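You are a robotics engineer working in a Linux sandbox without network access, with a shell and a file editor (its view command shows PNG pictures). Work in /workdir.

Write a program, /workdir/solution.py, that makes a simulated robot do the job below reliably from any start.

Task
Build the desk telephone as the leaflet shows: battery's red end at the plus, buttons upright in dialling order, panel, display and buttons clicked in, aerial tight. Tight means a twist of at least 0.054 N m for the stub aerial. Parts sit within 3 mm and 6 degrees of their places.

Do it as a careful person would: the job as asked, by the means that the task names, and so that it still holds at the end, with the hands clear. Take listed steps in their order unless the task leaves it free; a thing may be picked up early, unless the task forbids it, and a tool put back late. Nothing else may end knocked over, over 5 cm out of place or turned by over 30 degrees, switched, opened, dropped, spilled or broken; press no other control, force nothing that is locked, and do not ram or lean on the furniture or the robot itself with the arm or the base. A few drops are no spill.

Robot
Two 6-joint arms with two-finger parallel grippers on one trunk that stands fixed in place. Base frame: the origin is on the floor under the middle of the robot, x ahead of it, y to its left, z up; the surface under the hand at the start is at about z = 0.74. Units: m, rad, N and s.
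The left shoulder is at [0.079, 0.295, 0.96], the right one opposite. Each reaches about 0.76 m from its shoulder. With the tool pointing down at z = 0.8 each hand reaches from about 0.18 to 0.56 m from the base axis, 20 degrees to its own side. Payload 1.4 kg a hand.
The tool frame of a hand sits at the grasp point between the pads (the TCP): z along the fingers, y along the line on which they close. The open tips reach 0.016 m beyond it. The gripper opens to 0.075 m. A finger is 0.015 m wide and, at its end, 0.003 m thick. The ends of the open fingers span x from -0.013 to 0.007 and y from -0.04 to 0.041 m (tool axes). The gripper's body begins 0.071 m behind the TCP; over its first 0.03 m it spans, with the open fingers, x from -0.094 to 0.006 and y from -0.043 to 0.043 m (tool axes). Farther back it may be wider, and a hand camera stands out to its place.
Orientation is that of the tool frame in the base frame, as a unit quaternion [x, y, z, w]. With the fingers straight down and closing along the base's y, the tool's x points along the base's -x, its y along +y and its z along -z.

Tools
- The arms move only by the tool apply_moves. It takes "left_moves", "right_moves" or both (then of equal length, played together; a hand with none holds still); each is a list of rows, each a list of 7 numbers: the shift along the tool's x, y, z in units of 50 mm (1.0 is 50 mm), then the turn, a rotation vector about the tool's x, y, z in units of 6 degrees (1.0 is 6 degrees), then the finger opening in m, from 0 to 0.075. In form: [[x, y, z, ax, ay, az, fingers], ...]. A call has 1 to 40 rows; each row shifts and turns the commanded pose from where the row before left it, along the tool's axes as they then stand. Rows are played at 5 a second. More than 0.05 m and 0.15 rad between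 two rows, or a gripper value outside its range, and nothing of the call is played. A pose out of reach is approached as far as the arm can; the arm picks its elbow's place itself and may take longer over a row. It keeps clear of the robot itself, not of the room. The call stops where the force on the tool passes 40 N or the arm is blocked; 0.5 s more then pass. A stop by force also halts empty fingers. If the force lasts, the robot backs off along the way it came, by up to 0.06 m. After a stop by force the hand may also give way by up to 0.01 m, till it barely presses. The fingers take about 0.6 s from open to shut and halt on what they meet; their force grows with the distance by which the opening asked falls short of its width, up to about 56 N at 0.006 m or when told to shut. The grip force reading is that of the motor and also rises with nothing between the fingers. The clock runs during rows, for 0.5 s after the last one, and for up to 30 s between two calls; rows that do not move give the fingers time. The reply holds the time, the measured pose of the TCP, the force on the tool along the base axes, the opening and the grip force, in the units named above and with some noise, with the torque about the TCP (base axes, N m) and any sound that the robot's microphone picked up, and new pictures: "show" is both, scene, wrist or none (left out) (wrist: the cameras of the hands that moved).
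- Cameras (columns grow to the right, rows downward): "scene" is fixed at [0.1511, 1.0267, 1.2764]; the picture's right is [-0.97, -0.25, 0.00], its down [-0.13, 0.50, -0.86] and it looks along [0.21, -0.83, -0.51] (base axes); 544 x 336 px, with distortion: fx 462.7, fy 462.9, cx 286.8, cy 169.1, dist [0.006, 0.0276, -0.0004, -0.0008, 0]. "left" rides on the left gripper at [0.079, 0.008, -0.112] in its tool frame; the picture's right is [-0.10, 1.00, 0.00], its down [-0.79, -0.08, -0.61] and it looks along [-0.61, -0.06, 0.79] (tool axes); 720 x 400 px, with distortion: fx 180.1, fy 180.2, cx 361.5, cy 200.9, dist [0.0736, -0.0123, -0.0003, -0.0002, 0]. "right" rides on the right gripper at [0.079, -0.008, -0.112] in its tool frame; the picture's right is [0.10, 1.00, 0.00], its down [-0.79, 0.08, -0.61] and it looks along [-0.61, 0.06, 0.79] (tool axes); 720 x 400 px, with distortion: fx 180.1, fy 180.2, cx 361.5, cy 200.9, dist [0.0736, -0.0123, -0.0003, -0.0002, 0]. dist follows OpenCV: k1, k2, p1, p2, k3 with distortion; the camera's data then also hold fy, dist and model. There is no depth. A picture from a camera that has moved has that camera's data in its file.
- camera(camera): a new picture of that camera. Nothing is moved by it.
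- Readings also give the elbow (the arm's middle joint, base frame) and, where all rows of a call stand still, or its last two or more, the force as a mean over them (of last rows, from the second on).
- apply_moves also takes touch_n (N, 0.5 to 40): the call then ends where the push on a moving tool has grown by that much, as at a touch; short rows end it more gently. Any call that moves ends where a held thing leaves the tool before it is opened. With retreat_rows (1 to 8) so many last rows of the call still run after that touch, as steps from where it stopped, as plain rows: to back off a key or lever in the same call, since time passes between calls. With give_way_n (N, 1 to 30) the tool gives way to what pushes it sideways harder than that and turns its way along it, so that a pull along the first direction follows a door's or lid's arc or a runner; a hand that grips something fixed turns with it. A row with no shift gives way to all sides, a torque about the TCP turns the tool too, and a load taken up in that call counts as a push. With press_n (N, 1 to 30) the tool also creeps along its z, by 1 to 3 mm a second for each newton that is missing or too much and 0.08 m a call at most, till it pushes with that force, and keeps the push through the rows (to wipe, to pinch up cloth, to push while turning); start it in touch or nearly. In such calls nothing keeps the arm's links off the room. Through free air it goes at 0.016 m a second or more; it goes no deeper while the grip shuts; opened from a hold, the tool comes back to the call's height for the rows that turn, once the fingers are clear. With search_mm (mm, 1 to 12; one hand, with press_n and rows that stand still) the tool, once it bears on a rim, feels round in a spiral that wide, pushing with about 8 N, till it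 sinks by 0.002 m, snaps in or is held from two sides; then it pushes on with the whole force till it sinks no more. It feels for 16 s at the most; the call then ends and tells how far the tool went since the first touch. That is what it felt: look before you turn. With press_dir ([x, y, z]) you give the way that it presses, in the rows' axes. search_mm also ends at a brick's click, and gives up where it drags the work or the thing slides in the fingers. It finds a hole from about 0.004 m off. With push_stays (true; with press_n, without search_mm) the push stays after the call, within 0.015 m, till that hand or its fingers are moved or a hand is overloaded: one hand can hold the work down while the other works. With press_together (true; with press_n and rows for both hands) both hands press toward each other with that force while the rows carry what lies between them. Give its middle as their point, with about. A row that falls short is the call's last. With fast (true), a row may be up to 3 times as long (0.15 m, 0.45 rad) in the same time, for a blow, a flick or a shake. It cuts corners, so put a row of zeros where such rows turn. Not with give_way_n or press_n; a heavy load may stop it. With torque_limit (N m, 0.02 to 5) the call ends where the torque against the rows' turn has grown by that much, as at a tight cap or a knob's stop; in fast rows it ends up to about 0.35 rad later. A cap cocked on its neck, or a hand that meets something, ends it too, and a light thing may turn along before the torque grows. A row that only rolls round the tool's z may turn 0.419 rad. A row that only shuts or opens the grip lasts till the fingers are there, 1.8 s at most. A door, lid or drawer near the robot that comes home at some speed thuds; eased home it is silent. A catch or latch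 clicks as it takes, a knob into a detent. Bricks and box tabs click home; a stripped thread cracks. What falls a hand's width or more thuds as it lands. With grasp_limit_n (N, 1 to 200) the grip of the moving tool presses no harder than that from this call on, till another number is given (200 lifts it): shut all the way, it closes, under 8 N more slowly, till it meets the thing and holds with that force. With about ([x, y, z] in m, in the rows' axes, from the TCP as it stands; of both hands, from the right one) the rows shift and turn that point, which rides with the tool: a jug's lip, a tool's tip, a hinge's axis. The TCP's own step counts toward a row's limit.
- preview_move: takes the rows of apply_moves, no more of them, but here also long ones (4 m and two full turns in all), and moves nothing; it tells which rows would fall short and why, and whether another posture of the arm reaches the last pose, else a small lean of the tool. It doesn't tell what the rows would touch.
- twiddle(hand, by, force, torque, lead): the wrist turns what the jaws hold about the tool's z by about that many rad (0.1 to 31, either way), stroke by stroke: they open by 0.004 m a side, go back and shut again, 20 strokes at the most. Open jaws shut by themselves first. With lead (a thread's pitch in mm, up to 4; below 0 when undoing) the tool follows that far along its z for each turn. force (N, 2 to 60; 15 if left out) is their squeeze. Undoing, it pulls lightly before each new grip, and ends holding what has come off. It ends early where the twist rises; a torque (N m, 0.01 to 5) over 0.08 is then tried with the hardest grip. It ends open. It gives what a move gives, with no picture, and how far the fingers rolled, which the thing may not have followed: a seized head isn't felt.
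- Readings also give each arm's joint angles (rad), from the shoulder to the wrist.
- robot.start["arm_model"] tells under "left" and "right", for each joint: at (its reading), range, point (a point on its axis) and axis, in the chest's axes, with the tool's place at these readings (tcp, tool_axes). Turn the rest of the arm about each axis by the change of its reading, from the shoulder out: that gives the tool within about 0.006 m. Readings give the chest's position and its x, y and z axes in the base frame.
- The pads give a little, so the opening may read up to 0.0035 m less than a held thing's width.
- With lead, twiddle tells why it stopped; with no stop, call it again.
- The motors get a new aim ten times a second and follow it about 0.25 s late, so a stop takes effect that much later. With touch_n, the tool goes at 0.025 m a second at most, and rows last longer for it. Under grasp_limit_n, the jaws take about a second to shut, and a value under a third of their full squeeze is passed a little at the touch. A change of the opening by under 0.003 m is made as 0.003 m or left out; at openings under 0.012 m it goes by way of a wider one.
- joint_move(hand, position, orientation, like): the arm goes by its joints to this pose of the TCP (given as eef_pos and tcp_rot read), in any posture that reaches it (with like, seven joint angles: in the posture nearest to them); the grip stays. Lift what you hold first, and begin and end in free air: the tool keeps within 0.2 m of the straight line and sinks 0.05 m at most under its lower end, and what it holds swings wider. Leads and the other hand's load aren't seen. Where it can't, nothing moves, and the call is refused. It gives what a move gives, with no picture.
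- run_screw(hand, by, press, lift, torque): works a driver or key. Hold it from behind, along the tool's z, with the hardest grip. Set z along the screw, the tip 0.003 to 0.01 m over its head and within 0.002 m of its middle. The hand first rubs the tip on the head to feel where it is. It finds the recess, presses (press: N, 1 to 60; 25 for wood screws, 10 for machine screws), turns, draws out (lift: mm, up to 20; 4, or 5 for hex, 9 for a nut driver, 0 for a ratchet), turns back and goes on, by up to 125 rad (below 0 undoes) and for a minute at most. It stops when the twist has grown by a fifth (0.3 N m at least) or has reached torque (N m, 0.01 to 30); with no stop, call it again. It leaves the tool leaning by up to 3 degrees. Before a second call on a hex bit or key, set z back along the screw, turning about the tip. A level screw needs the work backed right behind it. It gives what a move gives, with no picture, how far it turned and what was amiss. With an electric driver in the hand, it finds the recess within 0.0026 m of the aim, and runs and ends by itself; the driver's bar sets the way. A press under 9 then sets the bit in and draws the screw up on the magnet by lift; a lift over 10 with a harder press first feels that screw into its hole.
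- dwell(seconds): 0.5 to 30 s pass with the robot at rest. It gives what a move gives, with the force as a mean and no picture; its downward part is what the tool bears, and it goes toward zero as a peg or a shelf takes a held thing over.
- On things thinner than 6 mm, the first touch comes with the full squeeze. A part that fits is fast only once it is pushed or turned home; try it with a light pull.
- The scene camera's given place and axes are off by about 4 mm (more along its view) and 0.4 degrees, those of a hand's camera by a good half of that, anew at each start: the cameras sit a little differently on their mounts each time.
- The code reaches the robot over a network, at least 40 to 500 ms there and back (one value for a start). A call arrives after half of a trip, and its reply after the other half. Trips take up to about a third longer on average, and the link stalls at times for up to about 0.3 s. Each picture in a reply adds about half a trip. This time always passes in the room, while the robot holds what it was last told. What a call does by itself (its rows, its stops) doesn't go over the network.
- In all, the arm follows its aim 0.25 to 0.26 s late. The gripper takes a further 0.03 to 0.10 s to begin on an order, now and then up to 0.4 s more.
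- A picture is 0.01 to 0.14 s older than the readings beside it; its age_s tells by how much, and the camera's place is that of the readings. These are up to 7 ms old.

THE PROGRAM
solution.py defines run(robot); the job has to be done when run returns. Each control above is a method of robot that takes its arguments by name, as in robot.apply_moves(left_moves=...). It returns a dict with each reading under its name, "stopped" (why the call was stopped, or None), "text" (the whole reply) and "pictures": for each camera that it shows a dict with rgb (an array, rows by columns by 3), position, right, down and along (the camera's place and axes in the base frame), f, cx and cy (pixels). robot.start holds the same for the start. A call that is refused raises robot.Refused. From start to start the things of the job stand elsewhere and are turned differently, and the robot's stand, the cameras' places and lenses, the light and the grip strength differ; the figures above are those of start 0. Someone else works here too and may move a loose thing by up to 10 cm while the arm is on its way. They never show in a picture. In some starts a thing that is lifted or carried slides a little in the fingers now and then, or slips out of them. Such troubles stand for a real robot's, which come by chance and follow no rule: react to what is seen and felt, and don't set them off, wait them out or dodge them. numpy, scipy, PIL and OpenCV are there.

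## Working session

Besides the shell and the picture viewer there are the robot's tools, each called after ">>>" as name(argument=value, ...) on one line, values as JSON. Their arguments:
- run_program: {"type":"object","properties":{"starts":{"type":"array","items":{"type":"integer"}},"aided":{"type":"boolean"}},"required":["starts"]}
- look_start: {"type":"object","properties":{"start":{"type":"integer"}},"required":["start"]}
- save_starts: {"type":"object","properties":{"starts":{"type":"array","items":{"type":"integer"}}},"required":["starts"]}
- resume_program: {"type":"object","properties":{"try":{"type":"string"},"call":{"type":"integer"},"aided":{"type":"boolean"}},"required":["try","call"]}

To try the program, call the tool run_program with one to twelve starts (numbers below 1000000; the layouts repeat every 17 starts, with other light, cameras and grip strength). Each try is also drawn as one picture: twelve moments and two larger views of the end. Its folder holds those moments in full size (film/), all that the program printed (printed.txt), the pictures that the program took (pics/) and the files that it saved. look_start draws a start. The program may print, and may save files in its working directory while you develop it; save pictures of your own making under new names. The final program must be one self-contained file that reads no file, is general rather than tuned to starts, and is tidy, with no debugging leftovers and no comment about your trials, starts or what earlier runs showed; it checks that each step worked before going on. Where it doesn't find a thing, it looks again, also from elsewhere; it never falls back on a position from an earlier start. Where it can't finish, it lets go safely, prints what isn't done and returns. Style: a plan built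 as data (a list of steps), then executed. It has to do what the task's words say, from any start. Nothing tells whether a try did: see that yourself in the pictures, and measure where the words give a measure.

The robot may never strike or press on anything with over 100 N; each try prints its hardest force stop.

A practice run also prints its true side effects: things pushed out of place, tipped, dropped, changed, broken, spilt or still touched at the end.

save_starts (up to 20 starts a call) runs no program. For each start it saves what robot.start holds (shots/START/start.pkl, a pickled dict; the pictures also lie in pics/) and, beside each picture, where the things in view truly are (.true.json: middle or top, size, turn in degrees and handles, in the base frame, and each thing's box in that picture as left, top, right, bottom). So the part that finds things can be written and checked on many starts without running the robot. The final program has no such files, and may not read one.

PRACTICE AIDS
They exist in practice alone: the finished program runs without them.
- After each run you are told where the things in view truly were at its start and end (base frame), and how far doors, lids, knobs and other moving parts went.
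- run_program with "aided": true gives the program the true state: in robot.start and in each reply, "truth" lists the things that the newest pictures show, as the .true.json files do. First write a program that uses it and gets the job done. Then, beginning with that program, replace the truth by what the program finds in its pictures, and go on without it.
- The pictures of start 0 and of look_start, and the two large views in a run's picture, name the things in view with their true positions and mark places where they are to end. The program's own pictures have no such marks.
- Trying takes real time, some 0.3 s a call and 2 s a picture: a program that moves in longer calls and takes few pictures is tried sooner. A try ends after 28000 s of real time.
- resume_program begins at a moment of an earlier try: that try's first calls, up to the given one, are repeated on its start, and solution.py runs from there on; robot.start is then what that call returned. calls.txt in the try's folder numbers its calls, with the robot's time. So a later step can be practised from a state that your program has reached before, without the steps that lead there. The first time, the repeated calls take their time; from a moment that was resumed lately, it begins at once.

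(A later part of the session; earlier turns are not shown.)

```bash
cd /workdir; cat src/h_arm.py src/n_skills.py
```

```text
# ---------------------------------------------------------------- moving an arm

RESTS = {"left": flat_pose(0.24, 0.45, 1.0, 30) @ spin("y", 180), "right": shift(0.25, -0.31, 1.0) @ spin("y", 180)}


class Trouble(Exception):
    """A step did not go as it should."""


def tool_reading(reply, side):
    return pose(reply[side + "_eef_pos"], Rotation.from_quat(reply[side + "_tcp_rot"]).as_matrix())


class Arm:
    """One arm. `T` is where its tool truly is; `read` and `aim` are its measured and its commanded pose.

    What is heard is added to `sounds`. The part that is `held` by its `grip` lies at `hold` in the tool's frame, where pictures show it with `clearness`.
    """

    def __init__(self, robot, side, sounds):
        start = robot.start
        self.robot, self.side, self.sounds = robot, side, sounds
        self.chain = Chain(start["arm_model"][side], pose(start["chest position"], np.array(start["chest axes"]).T))
        self.calibration = Calibration(self.chain)
        self.take(start)
        self.aim, self.opening = self.read, OPEN
        self.mount = inverse(self.read) @ View(start["pictures"][side]).T
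        self.held = self.hold = self.grip = self.clearness = None

    def take(self, reply):
        self.reply = reply
        self.read = tool_reading(reply, self.side)
        self.sounds += re.findall("[a-z]+", reply.get("heard") or "")
        self.width = reply[self.side + "_width"]
        self.push = reply.get(self.side + "_mean force", reply[self.side + "_force"])[2]

    @property
    def T(self):
        return self.calibration.truth(self.read)[0]

    @property
    def clicked(self):
        return self.sounds.count("snap") + self.sounds.count("click") > self.sounds.count("pop")

    @property
    def holding(self):
        return self.held is not None and self.width > self.held.kind.widths[self.grip] - 0.006

    def command(self, aims, rest=0, **options):
        """Leads the commanded pose through the aims, in straight lines, and stays for `rest` rows."""
        rows = []
        for aim in aims:
            start, change = self.aim, gap(aim, self.aim)
            count = int(max(1, np.ceil(np.linalg.norm(change[:3]) / 0.047), np.ceil(np.linalg.norm(change[3:]) / 0.14)))
            for k in range(count):
                step = inverse(self.aim) @ nudge(start, change * (k + 1) / count)
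                along, about = step[:3, 3].round(4), rotvec(step).round(4)
                rows.append([*(along / 0.05).tolist(), *(about / (6 * DEG)).tolist(), self.opening])
                self.aim = self.aim @ pose(along, rotation(about))
        rows += [[0, 0, 0, 0, 0, 0, self.opening]] * rest
        for first in range(0, len(rows), 40):
            self.take(self.robot.apply_moves(**{self.side + "_moves": rows[first:first + 40]}, **options))
            if self.reply["stopped"] or np.linalg.norm(gap(self.aim, self.read)[:3]) > 0.05:
                if self.reply["stopped"]:
                    self.aim = self.read
                raise Trouble(f"the {self.side} arm was held up: {self.reply['stopped'] or 'out of reach'}")
            if self.held and not self.holding:
                raise Trouble(f"the {self.held.name} has left the fingers")

    def set_fingers(self, opening, rest=3, **options):
        self.opening = float(np.clip(opening, 0, OPEN))
        self.command([], rest, **options)

    def step(self, T, rise=0.0, rest=2):
        """Moves the aim by what lies between the tool and a true pose nearby.

        With `rise` it comes down from that far above, so that the joints' friction acts alike every time.
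        """
        target = self.calibration.reading(T)
        if self.chain.solve(target)[1] < -0.12:
            raise Trouble(f"the {self.side} arm can't reach there")
        aim = nudge(self.aim, gap(target, self.read))
        if np.linalg.norm(gap(aim, target)[:3]) > 0.022:
            raise Trouble(f"something is in the {self.side} hand's way")
        self.command([shift(z=rise * share) @ aim for share in ((1, 1, 0.75, 0.5, 0.25, 0) if rise else (0,))], rest)

    def lift(self, height):
        self.command([self.calibration.reading(shift(z=height) @ self.T)])

    def error(self, T, point):
        """By how much a point of the tool has still to move to be where it is at T."""
        return apply(T, point) - apply(self.T, point)

    def settle(self, T, within=1.0, turn=1.0, point=(0, 0, TIP), tries=6):
        """Corrects till a point of the tool is `within` so many mm of where it is at T, and the tool within `turn`
        degrees. Returns whether it got there."""
        for attempt in range(tries + 1):
            error = self.error(T, point)
            askew = np.linalg.norm(gap(T, self.T)[3:]) > turn * DEG and attempt < tries / 2
            if not askew and np.linalg.norm(error * [1, 1, 0.5]) < within * MM * (1 + 0.1 * attempt):
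                return True
            if attempt < tries:
                sideways = unit(np.cross(UP, self.T[:3, 3] - self.chain.points[0]))
                held_back = (error - sideways * (sideways @ error)) * (0.4 if np.linalg.norm(error) < 0.004 else 0)
                self.step(shift(*-held_back) @ (T if askew else shift(*error) @ self.T), 0.008)
                if self.push > 12:
                    raise Trouble(f"the {self.side} hand came down on something")
        return False

    def press(self, force):
        """Pushes down in steps, up to that force or till something clicks."""
        start, depth = self.aim, 0.0
        downward = gap(self.calibration.reading(shift(z=-0.01) @ self.T), self.read) / 0.01
        while not self.clicked and self.push < force - 1 and depth < 0.035:
            depth += np.clip((force - self.push) / 3000, 0.0015, 0.004)
            self.command([nudge(start, downward * depth)], 3)
            note('      press %.1f' % (depth / MM), self.reply.get(self.side + '_mean force'), (self.T[:3, 3] / MM).round(1), extra(self.reply))  #D

    def ease(self):
        """Takes back most of a push, but never so much that the hand pulls."""
        if self.push > 5:
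            self.command([nudge(self.read, gap(self.aim, self.read) * 4 / self.push)], 2)


# ---------------------------------------------------------------- taking, setting down and fitting

def headroom(part, T, tool):
    """How far the tool has to rise for the fingers to be well above a part at T."""
    return max(HOVER, apply(T, part.shape.hull)[:, 2].max() + 0.022 - apply(tool, (0, 0, TIP))[2])


def reach_for(world, arm, part, grip, opening):
    """Brings the open fingers round a lying part, with the tool at `grip` in the part's frame."""
    clear_way(world, arm)
    arm.opening = min(OPEN, opening)
    world.travel(arm, shift(z=headroom(part, part.T, part.T @ grip)) @ part.T @ grip)
    before = part.T
    support = world.refit(part, [world.look(arm)], as_before=True)
    note(' take', part.name, arm.side, 'lean %.0f' % angle_between(arm.T[:3, 2], -UP), 'sup %.2f' % support, mmdeg(gap(part.T, before)))  #D
    part.misses = 1
    if support < 0.45:
        part.T = before
        raise Trouble(f"the {part.name} is not where it was")
    goal = shift(z=0.0015 * min(2, part.fumbles)) @ part.T @ grip
    part.fumbles += 1
    arm.step(shift(z=0.010) @ goal)
    arm.settle(goal, 1.2, 1.2)


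def take(world, part, hop):
    """Grips a lying part, learns how it sits in the fingers and lifts it a little."""
    arm, width, grip = hop.arm, part.kind.widths[hop.grip], part.kind.tools[hop.grip]
    part.T = hop.start
    reach_for(world, arm, part, grip, width + (0.03 if part.kind is AERIAL and part.T[2, 2] > 0.9 else 0.012))
    e = mmdeg(gap(arm.T, part.T @ grip))  #D
    arm.set_fingers(0, 4)
    if not -0.004 < arm.width - width < 0.0015:
        raise Trouble(f"the fingers missed the {part.name}")
    view = world.look(arm)
    off = gap(inverse(arm.T) @ part.T @ grip, np.eye(4)) * [1, 0, 1, 0, 1, 0]
    arm.held, arm.grip, arm.hold, part.fumbles = part, hop.grip, nudge(np.eye(4), off) @ inverse(grip), 0
    level = np.r_[np.cross(arm.T[2, :3], [0, 1, 0]), 0, 0, 0] * 1.5 * MM
    H = arm.hold  #D
    upright = np.r_[arm.T[2, :3], 0, 0, 0] * np.sqrt(arm.calibration.truth(arm.read)[1][2, 2])
    arm.hold, arm.clearness = world.fit_held(arm, view,
                                             spread(0.3, 0.4) + np.outer(level, level) + np.outer(upright, upright))
    note('   grip', e, 'w %.1f' % (arm.width / MM), 'sup %.2f' % arm.clearness, mmdeg(gap(arm.hold, H)), 'sz %.2f' % (arm.calibration.truth(arm.read)[1][2, 2] ** .5 / MM))  #D
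    arm.lift(0.025)


def let_go(arm, spare):
    arm.ease()
    part, arm.held = arm.held, None
    arm.set_fingers(arm.width + spare)
    arm.lift(headroom(part, arm.T @ arm.hold, arm.T))


def set_down(world, arm, tool):
    """Sets the held part down on the mat, with the tool about at that pose, and sees how it has come to lie."""
    part = arm.held

    def resting(T):
        return shift(z=MAT_TOP - apply(T @ arm.hold, part.shape.hull)[:, 2].min()) @ T

    world.travel(arm, shift(z=0.02) @ resting(tool))
    world.watch_held(arm, world.look(arm))
    arm.step(shift(z=0.004) @ resting(tool))
    arm.step(shift(z=-0.0005) @ resting(arm.T))
    note('   put', 'z %.1f' % ((arm.T[2, 3] - resting(arm.T)[2, 3]) / MM), arm.push, 'tilt %.0f' % angle_between((arm.T @ arm.hold)[:3, 2], UP))  #D
    part.T, part.raised, part.misses = laid_flat(part.shape, arm.T @ arm.hold), 0.0, 1
    part.trust(4)
    let_go(arm, 0.03 if part.kind is AERIAL else 0.012)
    if part.T[2, 2] > 0.5:
        best = part.evidence.max(1, keepdims=True)
        part.evidence, part.margins = np.maximum(part.evidence, best - CERTAIN / 2), (0, 0)
    view, before = world.look(arm), part.T
    support = world.refit(part, [view])
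    part.misses = int(support < 0.5)
    note('   lies %.2f' % support, mmdeg(gap(part.T, before)))  #D


def turn_in_place(world, part):
    """Pinches a long part askew where no hand can take it squarely, and turns it to point at that hand's shoulder."""
    arms, kind, middle = list(world.arms.values()), part.kind, part.middle

    def about(degrees):
        return shift(*middle) @ spin("z", degrees) @ shift(*-middle)

    skews = np.repeat([-45, -35, -25, -15, 15, 25, 35, 45], len(kind.twins))
    poses = np.array([about(skew) for skew in skews]) @ part.T @ np.tile(kind.twins, (8, 1, 1))
    costs = np.array([effort(world, arm, world.relief(arm, but=[part]), kind, poses, 0.04) for arm in arms])
    costs += abs(skews[:, None]) / 100
    if not np.isfinite(costs.min()):
        raise Trouble(f"no hand can get at the {part.name}")
    a, k, grip = np.unravel_index(costs.argmin(), costs.shape)
    arm, outward = arms[a], middle - arms[a].chain.points[0]
    reach_for(world, arm, part, inverse(part.T) @ poses[k] @ kind.tools[grip], kind.widths[grip] + 0.04)
    arm.set_fingers(0, 5)
    turn = wrap(np.degrees(np.arctan2(outward[1], outward[0])) - yaw_of(arm.T), 180) + 0.2 * skews[k]
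    note('   turn', skews[k], turn, arm.width, kind.widths[grip])  #D
    part.lose(middle)
    part.fumbles, start = 0, arm.T
    for share in (0.3, 0.6, 0.9, 1):
        arm.step(shift(z=0.004 * (share < 1)) @ about(share * turn) @ start, rest=1)
    arm.set_fingers(arm.width + 0.02)
    arm.lift(0.05)


def insert(world, part, hop):
    """Brings the held part into its seat on the phone."""
    arm, phone = hop.arm, world.phone
    place = inverse(phone.T) @ hop.end

    def above(height):
        return shift(z=height) @ phone.T @ place @ inverse(arm.hold)

    def sight(free=True):
        """Looks at the phone and the held part; returns how the part lies off its seat."""
        view = world.look(arm, free)
        world.watch_held(arm, view)
        if free and phone.misses:
            raise Trouble("the base is not where it was")
        off = gap(view.T @ inverse(arm.mount) @ arm.hold, phone.T @ place)
        note('    sight off', mmdeg(off), 'push', arm.push)  #D
        return off

    world.travel(arm, above(part.depth + 0.016))
    sight()
    world.sounds.clear()
    for attempt in range(5):
        arm.step(above(part.depth + 0.005), 0.008 * (attempt > 0))
        sight()
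        n = world.robot.n  #D
        arm.settle(above(part.depth + 0.003), 0.6, 0.8, arm.hold[:3, 3])
        note('    settled in', world.robot.n - n, mmdeg(gap(arm.T @ arm.hold, above(part.depth + 0.003) @ arm.hold)))  #D
        arm.step(shift(z=arm.error(above(part.depth - 0.0055), arm.hold[:3, 3])[2]) @ arm.T)
        note('    kin', mmdeg(gap(arm.T @ arm.hold, above(0) @ arm.hold)), extra(arm.reply))  #D
        arm.press(6)
        off = sight(False)
        if arm.clicked or off[2] < part.depth - 0.002 and np.hypot(*off[:2]) < 0.0025:
            return
        arm.lift(max(0.012, part.depth + 0.006 - off[2]))
    raise Trouble(f"the {part.name} does not go in")


def screw_on(world, arm):
    """Turns the held aerial down on its stud till it is tight."""
    arm.press(3)
    for _ in range(5):
        lag, R0 = gap(arm.aim, arm.read), arm.read
        arm.take(world.robot.twiddle(hand=arm.side, by=12.5, force=25, torque=0.075, lead=1.0))
        note('  twiddle', arm.reply['stopped'], extra(arm.reply), {k: v for k, v in arm.reply.items() if not k.startswith(('left', 'right', 'chest', 'text', 'pict', 'truth'))}, mmdeg(gap(arm.read, R0)), 'lag0', mmdeg(lag), 'w', arm.width, arm.reply[arm.side + '_wrist_torque'], arm.reply[arm.side + '_force'])  #D
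        world.robot.camera(camera=arm.side)  #D
        arm.aim = nudge(arm.read, lag)


def leave(world, part, arm):
    """Lets go of a part in its seat and makes sure, if need be from several sides, that it has stayed there."""
    phone = world.phone
    part.T, part.raised = phone.T @ part.seat, 0.0
    part.trust(3)
    let_go(arm, 0.007)
    views = [world.look(arm)]
    while True:
        part.T = phone.T @ part.seat
        support = world.refit(part, views, 4)
        off = gap(part.T, phone.T @ part.seat)
        note('   done', part.name, '%.2f' % support, mmdeg(off), world.sounds)  #D
        if arm.clicked or support > BORNE_OUT and np.linalg.norm(off[:3]) < 0.0027 and np.linalg.norm(off[3:]) < 5 * DEG:
            return
        view = look_at(world, part.middle[None], before=views) if len(views) < 3 else None
        if not view:
            part.misses = int(support < 0.5)
            raise Trouble(f"the {part.name} has not stayed in its seat")
        views.append(view)


def click_in(world, part):
    """Presses on a part in its seat with the shut fingertips till it clicks."""
    arms, poses = list(world.arms.values()), world.phone.T @ part.seat @ part.spot @ SPOT.twins
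    reliefs = [world.relief(arm, but=[part]) for arm in arms]
    costs = np.array([effort(world, arm, relief, SPOT, poses, 0.0, True) for arm, relief in zip(arms, reliefs)])
    if not np.isfinite(costs.min()):
        raise Trouble(f"no hand can press on the {part.name}")
    a, twin, grip = np.unravel_index(costs.argmin(), costs.shape)
    arm, touch = arms[a], inverse(world.phone.T) @ poses[twin] @ SPOT.tools[grip]
    clear_way(world, arm)
    arm.opening = 0.0
    world.travel(arm, shift(z=HOVER) @ world.phone.T @ touch)
    for force in (28, 35):
        world.look(arm)
        arm.step(shift(z=0.012) @ world.phone.T @ touch)
        arm.settle(shift(z=0.007) @ world.phone.T @ touch, 1.5, 3)
        arm.step(shift(z=-0.006) @ arm.T)
        arm.press(force)
        arm.lift(HOVER)
        if arm.clicked:
            return
    raise Trouble(f"the {part.name} does not click in")


def put_aside(world, arm):
    """Sets the held part down at the nearest free place, or else where it was taken from."""
    part = arm.held
    arm.lift(0.025)
    tool, part.T = part.T @ inverse(arm.hold), arm.T @ arm.hold
    places = free_places(world, world.relief(None), part)
    if len(places):
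        costs, grips = toppling(part.kind, effort(world, arm, world.relief(arm), part.kind, places, 0.012))
        costs = costs[:, arm.grip] + np.linalg.norm(places[:, :2, 3] - part.T[:2, 3], axis=1)
        if np.isfinite(costs.min()):
            tool = places[costs.argmin()] @ part.kind.tools[grips[costs.argmin(), arm.grip]]
    set_down(world, arm, tool)


def recover(world):
    """Frees the hands after trouble: what they still hold is set down, and what they have lost counts as astray."""
    for arm in world.arms.values():
        if arm.holding:
            put_aside(world, arm)
        elif arm.held:
            part, arm.held = arm.held, None
            part.lose(apply(arm.T @ arm.hold, part.shape.middle))
        if arm.T[2, 3] < MAT_TOP + 0.1:
            arm.ease()
            arm.set_fingers(max(arm.opening, arm.width + 0.008))
            arm.lift(0.04)
```

```bash
cd /workdir; cat src/a_geo.py src/c_chain.py src/e_hand.py src/f_calib.py src/o_plan.py dev/harness.py
```

```text
import collections
import copy
import functools
import itertools
import re

import cv2
import numpy as np
from scipy import fft
from scipy.linalg import block_diag
from scipy.ndimage import minimum
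from scipy.optimize import linear_sum_assignment
from scipy.spatial import ConvexHull
from scipy.spatial.transform import Rotation

MM = 0.001
DEG = np.pi / 180
UP = np.array([0.0, 0.0, 1.0])


# ---------------------------------------------------------------- poses (4 x 4 matrices)

def unit(v):
    return v / (np.linalg.norm(v, axis=-1, keepdims=True) + 1e-12)


def rotation(vector):
    return cv2.Rodrigues(np.asarray(vector, float))[0]


def rotvec(matrix):
    return Rotation.from_matrix(matrix[:3, :3]).as_rotvec()


def pose(position=(0, 0, 0), turn=None):
    T = np.eye(4)
    T[:3, 3] = position
    if turn is not None:
        T[:3, :3] = turn
    return T


def shift(x=0.0, y=0.0, z=0.0):
    return pose((x, y, z))


def spin(axis, degrees):
    return pose(turn=rotation(np.eye(3)["xyz".index(axis)] * degrees * DEG))


def flat_pose(x, y, z, yaw):
    return shift(x, y, z) @ spin("z", yaw)


def inverse(T):
    return pose(-T[:3, :3].T @ T[:3, 3], T[:3, :3].T)


def apply(T, points):
    return np.asarray(points, float) @ T[:3, :3].T + T[:3, 3]


def nudge(T, d):
    """T shifted by d[:3] and turned by d[3:] about its own origin, both in the outer axes."""
    return pose(T[:3, 3] + d[:3], rotation(d[3:]) @ T[:3, :3])


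def gap(A, B):
    """The nudge that takes B to A."""
    return np.r_[A[:3, 3] - B[:3, 3], rotvec(A[:3, :3] @ B[:3, :3].T)]


def yaw_of(T):
    return np.degrees(np.arctan2(T[1, 0], T[0, 0]))


def wrap(degrees, period=360.0):
    return (degrees + period / 2) % period - period / 2


def angle_between(a, b):
    return np.degrees(np.arccos(np.clip(np.dot(unit(a), unit(b)), -1, 1)))




# ---------------------------------------------------------------- the arm's kinematics

JOINTS = [0, 1, 3, 4, 5, 6]


def turns_about(axis, point, angles):
    """The poses that turn by each of the angles about a line."""
    K = np.cross(np.eye(3), axis)
    angles = np.asarray(angles)[..., None, None]
    T = np.zeros(angles.shape[:-2] + (4, 4))
    T[..., :3, :3] = np.eye(3) + np.sin(angles) * K + (1 - np.cos(angles)) * (K @ K)
    T[..., :3, 3] = point - T[..., :3, :3] @ point
    T[..., 3, 3] = 1
    return T


class Chain:
    """A swivel, three parallel hinges and a wrist of two joints, laid out at the posture `home`."""

    home = np.array([0, 0, 0, 0, np.pi / 2, 0])

    def __init__(self, model, chest):
        self.low, self.high = np.array(model["range"])[JOINTS].T
        points = apply(chest, np.array(model["point"])[JOINTS])
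        axes = unit(np.array(model["axis"])[JOINTS] @ chest[:3, :3].T)
        tool = chest @ pose(model["tcp"], Rotation.from_matrix(np.array(model["tool_axes"]).T).as_matrix())
        for j, change in enumerate(self.home - np.array(model["at"])[JOINTS]):
            T = turns_about(axes[j], points[j], change)
            points[j:], axes[j:], tool = apply(T, points[j:]), axes[j:] @ T[:3, :3].T, T @ tool
        self.points, self.axes, self.tool = points, axes, tool
        self.wrist = points[5] + axes[5] * (axes[5] @ (points[4] - points[5]))

    def links(self, q):
        """How each link has moved from home, for one posture or many."""
        frames = [np.eye(4)]
        for j in range(6):
            frames.append(frames[-1] @ turns_about(self.axes[j], self.points[j], q[..., j] - self.home[j]))
        return frames

    def forward(self, q):
        return self.links(q)[-1] @ self.tool

    def solve(self, T):
        """Joint angles for tool poses, and how far (rad) they are from the nearest limit: below 0 out of reach."""
        def planar(v):
            return v[..., 0] + 1j * v[..., 2]

        moved = T @ inverse(self.tool)
        wrist = moved[..., :3, :3] @ self.wrist + moved[..., :3, 3] - self.points[0]
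        azimuth = np.arctan2(wrist[..., 1], wrist[..., 0])
        turn = turns_about(UP, np.zeros(3), -azimuth)[..., :3, :3] @ moved[..., :3, :3]
        pointing = turn @ self.axes[5]
        side = np.cross(self.axes[4], self.axes[5])
        lean = np.angle(planar(self.axes[5]) / planar(pointing))
        shoulder, elbow, hinge = planar(self.points[1:4])
        upper, fore = elbow - shoulder, hinge - elbow
        span = (np.hypot(wrist[..., 0], wrist[..., 1]) + 1j * wrist[..., 2] + planar(self.points[0]) - shoulder
                - (planar(self.wrist) - hinge) * np.exp(-1j * lean))
        cosine = (abs(span) ** 2 - abs(upper) ** 2 - abs(fore) ** 2) / (2 * abs(upper) * abs(fore))
        bend = np.arccos(np.clip(cosine, -1, 1))
        q3 = np.angle(fore / upper) + bend
        q2 = np.angle((upper + fore * np.exp(-1j * q3)) / span)
        across = np.einsum("...ji,...j->...i", turn, turns_about(self.axes[1], np.zeros(3), lean)[..., :3, :3]
                           @ self.axes[4])
        q = np.stack([azimuth * self.axes[0, 2], q2, q3, wrap(lean - q2 - q3, 2 * np.pi),
                      np.pi / 2 + np.arcsin(np.clip(pointing[..., 1] * side[1], -1, 1)),
                      np.arctan2(across @ side, across @ self.axes[4])], axis=-1)
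        room = np.minimum(q - self.low, self.high - q).min(-1)
        return q, np.minimum(room, np.where(cosine < 1, 0.5 * bend - 0.15, -0.15 - (cosine - 1)))


# ---------------------------------------------------------------- the gripper (tool axes)

OPEN = 0.075
TIP = 0.015


@functools.lru_cache(maxsize=None)
def gripper(opening_mm):
    shape = Shape(2.0)
    sections = [(15, -6.5, 3.0), (-1, -20, 5.5), (-30, -46, 13), (-58, -92, 22)]
    for side in (-1, 1):
        def at(x, thickness, z):
            return x, side * (opening_mm / 2 + thickness), z

        for pair in zip(sections, sections[1:]):
            shape.solid([at(x, t, z) for z, back, thickness in pair for x in (back, 6.5) for t in (0, thickness)],
                        edges=False)
        front, inward = (1, 0, 0), (0, -side, 0)
        shape.edge(at(6.4, 3.15, 13.5), at(6.4, 5.36, 0), front, front)
        shape.edge(at(6.4, 5.36, -1), at(6.4, 9.72, -19), front, front)
        shape.edge(at(6.4, 0.15, 15), at(6.4, 3.15, 15), front, front, weight=3)
        shape.edge(at(5.4, 0.15, 15), at(-4.1, 0.15, 15), inward, inward)
        shape.edge(at(-8.6, 0.15, 12), at(-31, 0.87, -15), inward, inward)
    reach = max(44, opening_mm / 2 + 23)
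    shape.box(-94, 7, -reach, reach, -72, -57, edges=False)
    shape.box(-94, 4, -46, 46, -95, -72, edges=False)
    shape.box(-76, -12, -32, 32, -150, -95, edges=False)
    return shape.done()


@functools.lru_cache(maxsize=None)
def hand_points(opening_mm):
    """Points on the fingers, and points on the rest of the hand (tool axes)."""
    fingers = [(x, side * (opening_mm / 2 + share * np.interp(-z, [-15, 1, 30, 58], [3.2, 5.5, 13, 22])), z)
               for z in (15, 11, 7, 2, -4, -11, -19, -28, -38, -48) for side in (-1, 1) for share in (0.3, 1)
               for x in np.linspace(-6.3 - 0.86 * (15 - z), 6.4, 4)]
    reach = max(46, opening_mm / 2 + 23)
    body = np.vstack([grid(np.linspace(-94, 7, 6), np.linspace(-reach, reach, 6), [-57]),
                      grid([-94, 7], np.linspace(-reach, reach, 4), [-75, -95]),
                      grid([65, 85, 105], [-28, -9, 9, 28], [-98]), grid([105], [-28, 0, 28], [-118, -138])])
    return np.array(fingers) * MM, body * MM


def gripper_mask(view, tool, opening):
    """Where the hand's camera sees its own gripper."""
    mask = np.zeros_like(view.blocked)
    for corners in gripper(round(opening / MM)).corners:
        between = (corners[:, None] + corners).reshape(-1, 3) / 2
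        cv2.fillConvexPoly(mask, cv2.convexHull(view.project(apply(tool, between)).round().astype(np.int32)), 1)
    mask[:5] = 1
    return cv2.dilate(mask, np.ones((5, 5), np.uint8))


# ---------------------------------------------------------------- where an arm truly is

class Calibration:
    """Learns from located pictures how an arm's true pose departs from its readings.

    Every link may sit a little askew and every joint gives under the weight beyond it. What is left
    over in the last picture is taken to hold for postures near that picture's.
    """

    noise = spread(0.6, 0.12)

    def __init__(self, chain):
        self.chain = chain
        self.pivots = np.vstack([chain.points, chain.tool[:3, 3]])
        links = [spread(15, 1.0)] + [spread(1.5, 0.25) for _ in range(5)] + [spread(4, 0.5)]
        for link, axis in zip(links, chain.axes):
            link[3:, 3:] += np.outer(axis, axis) * (2.5 * DEG) ** 2
        self.prior = block_diag(*links, np.diag(np.full(6, 0.02 ** 2)))
        self.values, self.covariance = np.zeros(len(self.prior)), self.prior
        self.sightings = []
        self.left_over = np.zeros(6), self.noise, chain.home

    def model(self, q, derive=True):
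        """The tool's poses for the postures q (n by 6), and their derivatives by the values."""
        chain = self.chain
        frames = np.array(chain.links(q)[1:])
        places = np.einsum("jnab,jb->jna", frames[..., :3, :3], chain.points) + frames[..., :3, 3]
        axes = np.einsum("jnab,jb->jna", frames[..., :3, :3], chain.axes)
        hand = frames[5, :, :3, :3] @ (chain.wrist + chain.tool[:3, 3]) / 2 + frames[5, :, :3, 3]
        loads = np.array([sum(np.einsum("na,na->n", np.cross(mass - places[j], -UP), axes[j])
                              for mass in (places[2], places[3], hand)[np.clip(j - 1, 0, 2):]) for j in range(6)])
        F, stages = np.tile(np.eye(4), (len(q), 1, 1)), []
        for j, (pivot, error) in enumerate(zip(self.pivots, self.values[:42].reshape(7, 6))):
            stages.append((F[:, :3, :3], F[:, :3, :3] @ (pivot + error[:3]) + F[:, :3, 3]))
            F = F @ pose(pivot + error[:3], rotation(error[3:])) @ shift(*-pivot)
            if j < 6:
                F = F @ turns_about(chain.axes[j], pivot, q[:, j] - chain.home[j] + self.values[42 + j] * loads[j])
        T = F @ chain.tool
        if not derive:
            return T
        J = np.zeros((len(q), 6, len(self.values)))
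        for j, (turn, place) in enumerate(stages):
            J[:, :3, 6 * j:6 * j + 3] = J[:, 3:, 6 * j + 3:6 * j + 6] = turn
            J[:, :3, 6 * j + 3:6 * j + 6] = np.cross(turn, (T[:, :3, 3] - place)[:, :, None], axis=1)
            if j < 6:
                J[:, :, 42 + j] = J[:, :, 6 * j + 3:6 * j + 6] @ chain.axes[j] * loads[j][:, None]
        return T, J

    def truth(self, read):
        """The true pose of the tool for a pose that is read, and its covariance."""
        q = self.chain.solve(read)[0]
        T, J = (item[0] for item in self.model(q[None]))
        rest, doubt, posture = self.left_over
        near = np.exp(-np.linalg.norm(q - posture) / 0.5)
        return nudge(T, near * rest), J @ self.covariance @ J.T + near ** 2 * doubt + (1.1 - near ** 2) * self.noise

    def reading(self, T):
        """The pose that is read when the tool truly is at T."""
        read = T
        for _ in range(4):
            read = read @ inverse(self.truth(read)[0]) @ T
        return read

    def postures(self, T):
        """Roughly the joint angles that take the tool to many true poses, and their room as in Chain.solve."""
        q, room = self.chain.solve(T)
        near = room > -0.35
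        if near.any():
            read = self.chain.forward(q[near]) @ np.linalg.inv(self.model(q[near], False)) @ T[near]
            q[near], room[near] = self.chain.solve(read)
        return q, room

    def move_tool(self, change):
        """Takes in that the tool lies elsewhere on the hand than the sightings so far assumed."""
        self.sightings = [(q, T @ change, weight) for q, T, weight in self.sightings]
        self.fit()

    def learn(self, read, T, information):
        """Takes in that the tool was seen at T, as surely as the information matrix says."""
        weight = np.linalg.solve(np.eye(6) + information @ self.noise, information)
        self.sightings.append((self.chain.solve(read)[0], T, (weight + weight.T) / 2))
        self.fit()

    def fit(self):
        postures, seen, weights = map(np.array, zip(*self.sightings))
        stiffness = np.linalg.inv(self.prior)
        for step in range(4):
            poses, J = self.model(postures)
            errors = np.c_[seen[:, :3, 3] - poses[:, :3, 3],
                           Rotation.from_matrix(seen[:, :3, :3] @ poses[:, :3, :3].transpose(0, 2, 1)).as_rotvec()]
            misfit = np.einsum("na,nab,nb->n", errors, weights, errors)
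            trusted = J.transpose(0, 2, 1) @ (weights / (1 + (step > 0) * misfit / 25)[:, None, None])
            if step < 3:
                self.covariance = np.linalg.inv(stiffness + (trusted @ J).sum(0))
                self.values += self.covariance @ (np.einsum("nka,na->k", trusted, errors) - stiffness @ self.values)
        gain = self.noise @ weights[-1]
        self.left_over = gain @ errors[-1], self.noise - gain @ self.noise, postures[-1]


# ---------------------------------------------------------------- the job

def place_base(world):
    """Sets the base where the hands get at all its seats."""
    base, goal = world.phone, bench_place(world)
    for _ in range(4 * (goal is not None)):
        hop = first_hop(world, base, goal, False)
        take(world, base, hop)
        set_down(world, hop.arm, hop.end @ base.kind.tools[hop.grip if hop.release is None else hop.release])
        account(world)
        if hop.release is None:
            return


def fit(world, name):
    """Brings a part into its seat, by way of as many fresh grips as that takes."""
    for _ in range(8):
        account(world)
        if world.parts[name].kind is BUTTON:
            study(world, name)
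        part = world.parts[name]
        try:
            hop = first_hop(world, part, world.phone.T @ part.seat)
        except Stuck:
            turn_in_place(world, part)
            continue
        note('hop', name, '%.2f' % hop.cost, hop.release, np.round(part.margins))  #D
        take(world, part, hop)
        if hop.release is not None:
            set_down(world, hop.arm, hop.end @ part.kind.tools[hop.release])
            continue
        insert(world, part, hop)
        if part.kind is AERIAL:
            screw_on(world, hop.arm)
        if part.spot is not None:
            hop.arm.press(24)
        leave(world, part, hop.arm)
        if part.spot is not None and not hop.arm.clicked:
            click_in(world, part)
        return world.join(part)
    raise Trouble(f"the {name} does not come to lie as it is needed")


def withdraw(world):
    recover(world)
    for arm in world.arms.values():
        world.travel(arm, RESTS[arm.side])


Step = collections.namedtuple("Step", "title action arguments", defaults=[()])
PLAN = [Step("find the parts", survey), Step("set the base in place", place_base),
        *(Step(f"fit the {name}", fit, (name,)) for name in ("speaker", "battery", "board", "panel", "display")),
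        *(Step(f"fit button {key}", fit, ("button " + key,)) for key in ["call", *"123456789*0#"]),
        Step("screw on the aerial", fit, ("aerial",)), Step("lay the handset in its cradle", fit, ("handset",)),
        Step("take the hands clear", withdraw)]


def carry_out(world, step):
    """Tries a step a few times, freeing the hands in between. Returns whether it is done."""
    for attempt in range(6):
        world.daring = attempt // 2
        try:
            if attempt:
                recover(world)
            step.action(world, *step.arguments)
            return True
        except (Trouble, world.robot.Refused) as trouble:
            print(f"Trouble on the way to {step.title}: {trouble}.")
            note('TROUBLE', step.title, trouble)  #D
    return False


def run(robot):
    world = World(robot)
    for done, step in enumerate(PLAN):
        if not carry_out(world, step):
            carry_out(world, PLAN[-1])
            print("Not done:", "; ".join(step.title for step in PLAN[done:]))
            return
    print("The telephone is built.")
import pickle, time, traceback
class Rec:
    "logs every call without its pixels"
    now = None
    def __init__(s, robot): s.r, s.start, s.Refused, s.log, s.n = robot, robot.start, robot.Refused, [], 0; Rec.now = s
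    def __getattr__(s, name):
        def call(**kw):
            r = getattr(s.r, name)(**kw); s.n += 1
            s.log.append((name, kw, {**r, 'pictures': {k: {a: b for a, b in p.items() if a != 'rgb'} for k, p in r.get('pictures', {}).items()}}))
            return r
        return call
np.set_printoptions(precision=2, suppress=True, linewidth=170)
NOTES = []
def note(*a): NOTES.append(' '.join(map(str, ('#%d' % Rec.now.n, *a))))
def mmdeg(d): return (np.asarray(d)/np.repeat([MM,DEG],3)).round(1)
def extra(r):
    return ' | '.join(l for l in r['text'].split('\n') if not re.match(r'(t:|left|right|chest|truth|picture)',l))[:400]
def run(robot):
    R = Rec(robot); t = time.process_time()
    try: main(R)
    except Exception: note(traceback.format_exc()); print(traceback.format_exc()[-300:])
    finally:
        print('calls', R.n, 'cpu %.0f' % (time.process_time()-t)); pickle.dump((robot.start, R.log), open('rec.pkl', 'wb')); open('notes.txt', 'w').write('\n'.join(NOTES) + '\n')
```

```bash
cd /workdir; cat src/g_parts.py src/i_room.py
```

```text
# ---------------------------------------------------------------- the parts (mm; origin at the bottom's middle)

MAT_TOP, MAT_THICKNESS = 0.746, 0.006
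KEYS = {name: (-50 + 32 * column, 14 - 27 * row)
        for row, names in enumerate([["1", "2", "3", "call"], "456", "789", "*0#"])
        for column, name in enumerate(names)}


def mat_shape():
    shape = Shape(8.0)
    shape.box(-174.6, 174.6, -429.8, 429.8, -6, 0, edges=False)
    shape.loop(rectangle(0, 0, 349.2, 859.6), 0, (0, 1), (1, 0), ROUND, 0.5)
    shape.loop(rectangle(0, 0, 349.2, 859.6), -6, (0, -1), (1, 0), ROUND, 0.2)
    shape.loop(rectangle(0, 0, 336.2, 846.6), 0, (0, 1), (0, 1), LINE)
    return shape.done()


def base_shape():
    shape = Shape()
    shape.loop(rectangle(0, 0, 190, 180), 24, (0, 1), (1, 0))
    shape.loop(rectangle(0, 0, 190, 180), 0, (1, 0), (1, 0), weight=0.1)
    for x, y in rectangle(0, 0, 190, 180):
        shape.edge((x, y, 0), (x, y, 24), (x, 0, 0), (0, y, 0))
    shape.loop(rectangle(29, 0, 125.5, 173.5), 24, (0, 1), (-1, 0))
    shape.loop(rectangle(29, 0, 125.5, 173.5), 5, (0, 1), (-1, 0), HOLLOW, 0.5)
    shape.ring(29, 0, 125.5, 173.5, 3.2, 0, 24)
    shape.box(-95, 95, -90, 90, 0, 5, edges=False)
    shape.box(-95, -34, -90, 90, 0, 16, edges=False)
    shape.box(-95, -34, -33.8, 33.8, 0, 24, edges=False)
    for y in (-59, 59):
        shape.pocket(-66, y, 45.4, 45.4, 24, 2.5)
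        shape.loop(rectangle(-66, y, 45.4, 45.4), 16, (0, 1), (-1, 0), HOLLOW, 0.5)
        shape.ring(-66, y, 45.4, 45.4, 3, 0, 21.5)
        shape.ring(-66, y, 50.4, 50.4, 3.7, 0, 24)
    shape.mark(rectangle(2, -42, 52, 38), 9)
    shape.loop(rectangle(2, -42, 47, 33), 7.9, (-1, 1), (-1, 1))
    shape.mark(rectangle(58, -42, 44, 44), 9)
    shape.mark(circle(58, -42, 19.4, 32), 9)
    for x, y in itertools.product((-13, 71), (23, 65)):
        shape.lathe(x, y, [(4, 5), (4, 9)], foot=0)
    for x in (-14, 72):
        shape.lathe(x, 44, [(2, 5), (2, 14), (0.8, 16)], sides=12, foot=0)
    return shape.done()


def panel_shape():
    shape = Shape()
    shape.loop(rectangle(0, 0, 132, 180), 14, (0, 1), (1, 0))
    shape.loop(rectangle(0, 0, 132, 180), 4.4, (1, 0), (1, 0), weight=0.3)
    shape.box(-62, 62, -86, 86, 0, 4.4, edges=False)
    shape.box(-66, 66, -90, 90, 4.4, 7, edges=False)
    for x, y in KEYS.values():
        shape.pocket(x, y, 20.6, 14.6, 14, 1.2)
        shape.loop(rectangle(x, y, 20.6, 14.6), 7, (0, 1), (-1, 0), HOLLOW, 0.5)
    for y0, y1 in ((-90, -74.3), (-59.7, -47.3), (-32.7, -20.3), (-5.7, 6.7), (21.3, 90)):
        shape.box(-66, 66, y0, y1, 7, 13, edges=False)
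    for x0, x1, y1 in ((-66, -60.3, 22), (-39.7, -28.3, 22), (-7.7, 3.7, 22), (24.3, 35.7, 22), (56.3, 66, 22),
                       (35, 57, 6.7)):
        shape.box(x0, x1, -90, y1, 7, 13, edges=False)
    shape.loop(rectangle(-14, 60, 88, 40), 24, (0, 1), (1, 0))
    shape.loop(rectangle(-14, 60, 88, 40), 14, (0, 1), (1, 0), HOLLOW, 0.5)
    shape.pocket(-14, 60, 80.7, 32.7, 24, 1.3)
    shape.loop(rectangle(-14, 60, 80.7, 32.7), 14, (0, 1), (-1, 0), HOLLOW, 0.5)
    shape.ring(-14, 60, 80.7, 32.7, 3.6, 13, 22.9)
    shape.lathe(50, 74, [(3, 13), (3, 20), (2, 21)], sides=12, foot=0)
    return shape.done()


def battery_shape():
    shape = Shape(2.0)
    shape.box(-23, 23, -16, 16, 0, 12, foot=0.3)
    shape.edge((8.3, -16, 12), (8.3, 16, 12), UP, UP)
    return shape.done()


def speaker_shape():
    shape = Shape(2.0)
    shape.lathe(0, 0, [(18, 0), (18, 3.7)], sides=24, foot=0.5)
    shape.lathe(0, 0, [(11, 3.7), (11, 14)], sides=20, foot=0.1)
    return shape.done()


def board_shape():
    shape = Shape()
    shape.box(-50, 50, -28, 28, 0, 1.6, foot=0.3)
    shape.box(-17, 17, -14, 14, 1.6, 10.6, foot=0.1)
    for x in (-43, 43):
        shape.mark(circle(x, 0, 2.7, 8), 1.6, 0.7)
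    return shape.done()


def display_shape():
    shape = Shape()
    shape.box(-40, 40, -16, 16, 0, 18, foot=0.3)
    shape.mark(rectangle(0, 3.8, 72.7, 20.3), 18)
    shape.mark(rectangle(0, -10.3, 31.7, 3.3), 18)
    return shape.done()


def button_shape():
    shape = Shape(1.5)
    shape.box(-10, 10, -7, 7, 0, 17)
    return shape.done()


def aerial_shape():
    shape = Shape(2.0)
    shape.lathe(0, 0, [(9.2, 0), (9.2, 14)], sides=20)
    shape.lathe(0, 0, [(7.1, 14), (6.5, 67)], sides=20, foot=0)
    return shape.done()


def handset_shape():
    shape = Shape()
    for y in (-59, 59):
        shape.rounded(-22.1, 22.1, y - 22.1, y + 22.1, 0, 27, 4.9, foot=0.3)
    shape.rounded(-19, 19, -76.2, 76.2, 19.6, 36, 5.9)
    return shape.done()


def rails_shape():
    shape = Shape()
    shape.box(-50, 50, -28, 28, -8, 0)
    return shape.done()


def spot_shape():
    shape = Shape()
    shape.box(-1, 1, -1, 1, -1, 0)
    return shape.done()


def seat(x, y, z):
    return shift(x * MM, y * MM, z * MM)


def grips(tip, closing, width, pitches, cost=0.0, back=0.0, floor=-99.0):
    """Ways to hold a part, each as (the tool's pose in the part's frame, the width between the fingers, a cost).

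    The fingertips lie round the point `tip`, drawn `back` along the fingers and kept above `floor`, and close along
    the part's axis `closing`. At pitch 0 they come from above; a greater pitch leans the hand toward its camera.
    """
    down = {"x": spin("z", 90), "y": spin("z", 0), "z": spin("x", 90)}[closing] @ spin("y", 180)
    return [(seat(*tip[:2], max(tip[2], floor + 6.4 * abs(np.sin(pitch * DEG)))) @ down @ spin("z", flip)
             @ spin("y", -pitch) @ shift(z=-TIP - back * MM), width * MM, cost) for flip in (0, 180) for pitch in pitches]


class Kind:
    """What parts of one sort have in common.

    `paint` lists patches (middle and size, in mm) with their tint, and `sides` the ways they may lie, each with the
    height where their outline is crispest. Turned about their upright by one of the `twins` (degrees), they are as
    before. They may be let go on the mat while they still lean by `slack` degrees.
    """

    def __init__(self, shape, ways, paint=(), sides=(), twins=(0,), slack=0):
        self.shape, self.sides = shape, sides
        ways = [way for way in ways if shape.distance(apply(way[0], hand_points(75)[1])).min() > 0.008]
        self.tools, self.widths, self.costs = map(np.array, zip(*ways))
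        self.twins = np.array([spin("z", degrees) for degrees in twins])
        self.paint = [((middle + grid(*[(-0.5, 0, 0.5)] * 3) * size) * MM, tint) for middle, size, tint in paint]
        tips = self.tools @ shift(z=TIP)
        between = np.linalg.inv(tips)[:, None] @ tips
        tilts = np.degrees(np.arccos(np.clip(between[..., 2, 2], -1, 1)))
        tilts[(between[..., 1, 1] < 0.999) | (abs(between[..., :3, 3]).max(-1) > 0.002) | (tilts > slack + 1)] = np.inf
        self.neighbours, self.tilts = np.argsort(tilts)[:, :5], np.sort(tilts)[:, :5]


LEANS, ALL_ROUND, UPRIGHT = range(-30, 41, 10), range(-180, 180, 10), np.eye(4)
MAT = mat_shape()
BASE = Kind(base_shape(), grips((-64.4, 0, 12), "x", 61.3, LEANS, 0.3) + grips((93.4, 0, 10), "x", 3.3, LEANS, 0.2)
            + grips((0, 88.4, 10), "y", 3.3, LEANS) + grips((0, -88.4, 11), "y", 3.3, LEANS),
            [((0, 0, 15), (160, 150, 0), PALE)], [(UPRIGHT, 24)])
PANEL = Kind(panel_shape(), grips((-8, 60, 16.5), "y", 40, LEANS, floor=15)
             + grips((28.2, 60, 16.5), "x", 3.6, LEANS, 0.5, floor=15),
             [((0, 0, 14), (110, 160, 0), DARK)], [(UPRIGHT, 14)])
BATTERY = Kind(battery_shape(), grips((0, 0, 6.5), "y", 32, LEANS) + grips((0, 0, 6.5), "x", 46, LEANS, 0.1),
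               [((-7, 0, 12), (26, 25, 0), GREEN), ((16, 0, 12), (8, 24, 0), RED)], [(UPRIGHT, 12)], slack=10)
SPEAKER = Kind(speaker_shape(), grips((0, 0, 7), "y", 22, LEANS, floor=5),
               [((0, 0, 14), (10, 10, 0), OTHER), ((0, 0, 4), (22, 22, 0), OTHER)], [(UPRIGHT, 3)], range(0, 360, 15), 10)
BOARD = Kind(board_shape(), grips((0, 0, 4.5), "y", 28, LEANS, floor=2.8)
             + grips((0, 0, 4.5), "x", 34, LEANS, 0.05, floor=2.8),
             [((side * 35, 0, 1.6), (20, 44, 0), GREEN) for side in (-1, 1)], [(shift(z=0.008), 9), (UPRIGHT, 3)],
             slack=10)
DISPLAY = Kind(display_shape(), grips((0, 0, 11.5), "y", 32, LEANS),
               [((0, 4, 18), (60, 12, 0), PALE)] + [((side * 28, -11, 18), (14, 4, 0), DARK) for side in (-1, 1)],
               [(UPRIGHT, 17)], slack=10)
BUTTON = Kind(button_shape(), grips((0, 0, 8.5), "x", 20, ALL_ROUND, 0.0, 1.5)
              + grips((0, 0, 8.5), "y", 14, ALL_ROUND, 0.05, 1.5) + grips((0, 0, 8.5), "z", 17, ALL_ROUND, 0.1, 1.5),
              [((0, 0, 8.5), (16, 10, 13), BRIGHT)], [(UPRIGHT, 17), (spin("x", 90), 14), (spin("y", 90), 20)], slack=20)
AERIAL = Kind(aerial_shape(), grips((0, 0, 35), "x", 13.6, [0]) + grips((0, 0, 38), "x", 13.6, [-55, -45, 45, 55])
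              + grips((0, 0, 32), "x", 13.8, [-125, -110, -90, -70, 70, 90, 110, 125], 0.0, -3.0),
              [((0, 0, 34), (6, 6, 58), DARK)], [(spin("x", 92.5), 9), (UPRIGHT, 9)], range(0, 360, 15))
HANDSET = Kind(handset_shape(), grips((0, 0, 21), "x", 38, LEANS) + grips((0, -25, 21), "x", 38, LEANS, 0.3)
               + grips((0, 25, 21), "x", 38, LEANS, 0.3), [((0, 0, 36), (24, 140, 0), PALE)], [(UPRIGHT, 29)], (0, 180))
CASED = Kind(BASE.shape.joined(PANEL.shape, seat(29, 0, 19.8)), grips((-91.8, 59, 18), "x", 6.3, [0]),
             [((-64, 0, 24), (50, 160, 0), PALE), ((29, 0, 34), (120, 160, 0), DARK)], [(UPRIGHT, 29)])
SPOT = Kind(spot_shape(), grips((0, 0, 0), "y", 0, LEANS, floor=0), twins=range(0, 180, 15))


class Part(Body):
    """A part with its `seat` in the base's frame, which it enters `depth` (mm) before it is home.

    One that clicks in has a `spot` to press on. `misses` counts the pictures in a row that have not borne it out, and
    `fumbles` the times that the fingers have failed to take it.
    """

    def __init__(self, name, kind, place=None, depth=0, spot=None):
        super().__init__(kind.shape, None)
        self.name, self.kind, self.seat, self.depth, self.spot = name, kind, place, depth * MM, spot
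        self.fitted, self.raised, self.leeway = False, 0.0, None
        self.misses, self.fumbles, self.last_seen = 0, 0, None
        self.evidence, self.margins = np.zeros((len(KEYS), 4)), (0, 0)

    def lose(self, near):
        """Forgets where the part is and how it lies, but for a point that it should be near."""
        self.T, self.last_seen, self.misses = None, near, 0
        self.evidence, self.margins = 0 * self.evidence, (0, 0)

    def trust(self, within):
        """Lets the part count as a landmark that lies `within` so many mm of where it is believed."""
        A = lever(pose(self.middle), self.T)
        self.leeway = A @ spread(within, within * MM / max(self.shape.radius, 0.03) / DEG) @ A.T


def all_parts():
    parts = [Part("base", BASE), Part("speaker", SPEAKER, seat(58, -42, 5), 4),
             Part("battery", BATTERY, seat(2, -42, 5), 4), Part("board", BOARD, seat(29, 44, 9), 7),
             Part("panel", PANEL, seat(29, 0, 19.8), 4.4, seat(-2, 0.5, 14)),
             Part("display", DISPLAY, seat(15, 60, 33.8), 10, seat(0, 0, 18)),
             Part("aerial", AERIAL, seat(79, 74, 33.8), 7), Part("handset", HANDSET, seat(-66, 0, 16), 8)]
    parts += [Part("button " + key, BUTTON, seat(29 + x, y, 26.8), 7, seat(0, 0, 17)) for key, (x, y) in KEYS.items()]
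    return {part.name: part for part in parts}


# ---------------------------------------------------------------- keeping clear of things

STAND = 0.16, 0.857  # how far ahead and how high the robot's own platform reaches


class Relief:
    """How high things stand over each millimetre of the table, also with every thing grown sideways."""

    size = np.array([1100, 1500])
    growths = {"fine": 2, "coarse": 11, "links": 45}

    def __init__(self, mat, bodies, columns=()):
        self.origin = mat.T[:2, 3] - [0.6, 0.75]
        ahead, left = np.ix_(*(self.origin[k] + np.arange(self.size[k]) * MM for k in (0, 1)))
        x, y = ahead - mat.T[0, 3], left - mat.T[1, 3]
        table = np.where((abs(x) < 0.175) & (abs(y) < 0.43), MAT_TOP, MAT_TOP - MAT_THICKNESS)
        leaflet = np.clip((x - 0.21) * 1.75, 0, 0.28) * (abs(y) < 0.22)
        wall, clutter, stand = 2.0 * (y < -0.565), 0.12 * (y > 0.58), 0.12 * ((ahead < STAND[0]) & (abs(left) < 0.44))
        heights = (table + leaflet + wall + clutter + stand).astype(np.float32)
        outlines = [apply(body.T, corners) for body in bodies for corners in body.shape.corners] + list(columns)
        for corners in sorted(outlines, key=lambda points: points[:, 2].max()):
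            cv2.fillConvexPoly(heights, cv2.convexHull(np.array(self.cells(corners)[::-1], np.int32).T.copy()),
                               float(corners[:, 2].max()))
        self.maps = {name: cv2.dilate(heights, np.ones((2 * grow + 1,) * 2, np.uint8))
                     for name, grow in self.growths.items()}

    def cells(self, points):
        return tuple(np.clip(np.rint((points[..., k] - self.origin[k]) / MM), 0, self.size[k] - 1).astype(np.int32)
                     for k in (0, 1))

    def over(self, name, poses, points):
        """For each pose, the least height of the points (given in its axes) over what is below them."""
        placed = (points.astype(np.float32) @ poses[:, :3, :3].transpose(0, 2, 1).astype(np.float32)
                  + poses[:, None, :3, 3].astype(np.float32))
        return (placed[..., 2] - self.maps[name][self.cells(placed)]).min(1)

    def links_clear(self, chain, q):
        frames, spots = chain.links(q), chain.points
        least = [self.over("links", frames[link], np.array(points)) for link, points in (
            (3, np.linspace(spots[2], spots[3], 5)), (4, [spots[3], 2 * spots[4] - chain.wrist]),
            (6, [chain.wrist, (2 * chain.wrist + chain.tool[:3, 3]) / 3]))]
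        return np.min(least, axis=0) - 0.045

    def clearance(self, arm, tools, q, opening, fine=True):
        """How high each of the tool's poses keeps the arm over everything, less the margins its bulkier parts need."""
        fingers, body = hand_points(round(opening / MM))
        read = arm.chain.forward(q)
        corners = body @ read[:, :3, :3].transpose(0, 2, 1) + read[:, None, :3, 3]
        off_stand = np.linalg.norm(np.maximum(corners[..., ::2] - STAND, 0), axis=-1).min(1) - 0.02
        return np.min([self.over("fine" if fine else "coarse", tools, fingers), self.over("coarse", tools, body) - 0.004,
                       self.links_clear(arm.chain, q), off_stand], axis=0)
```

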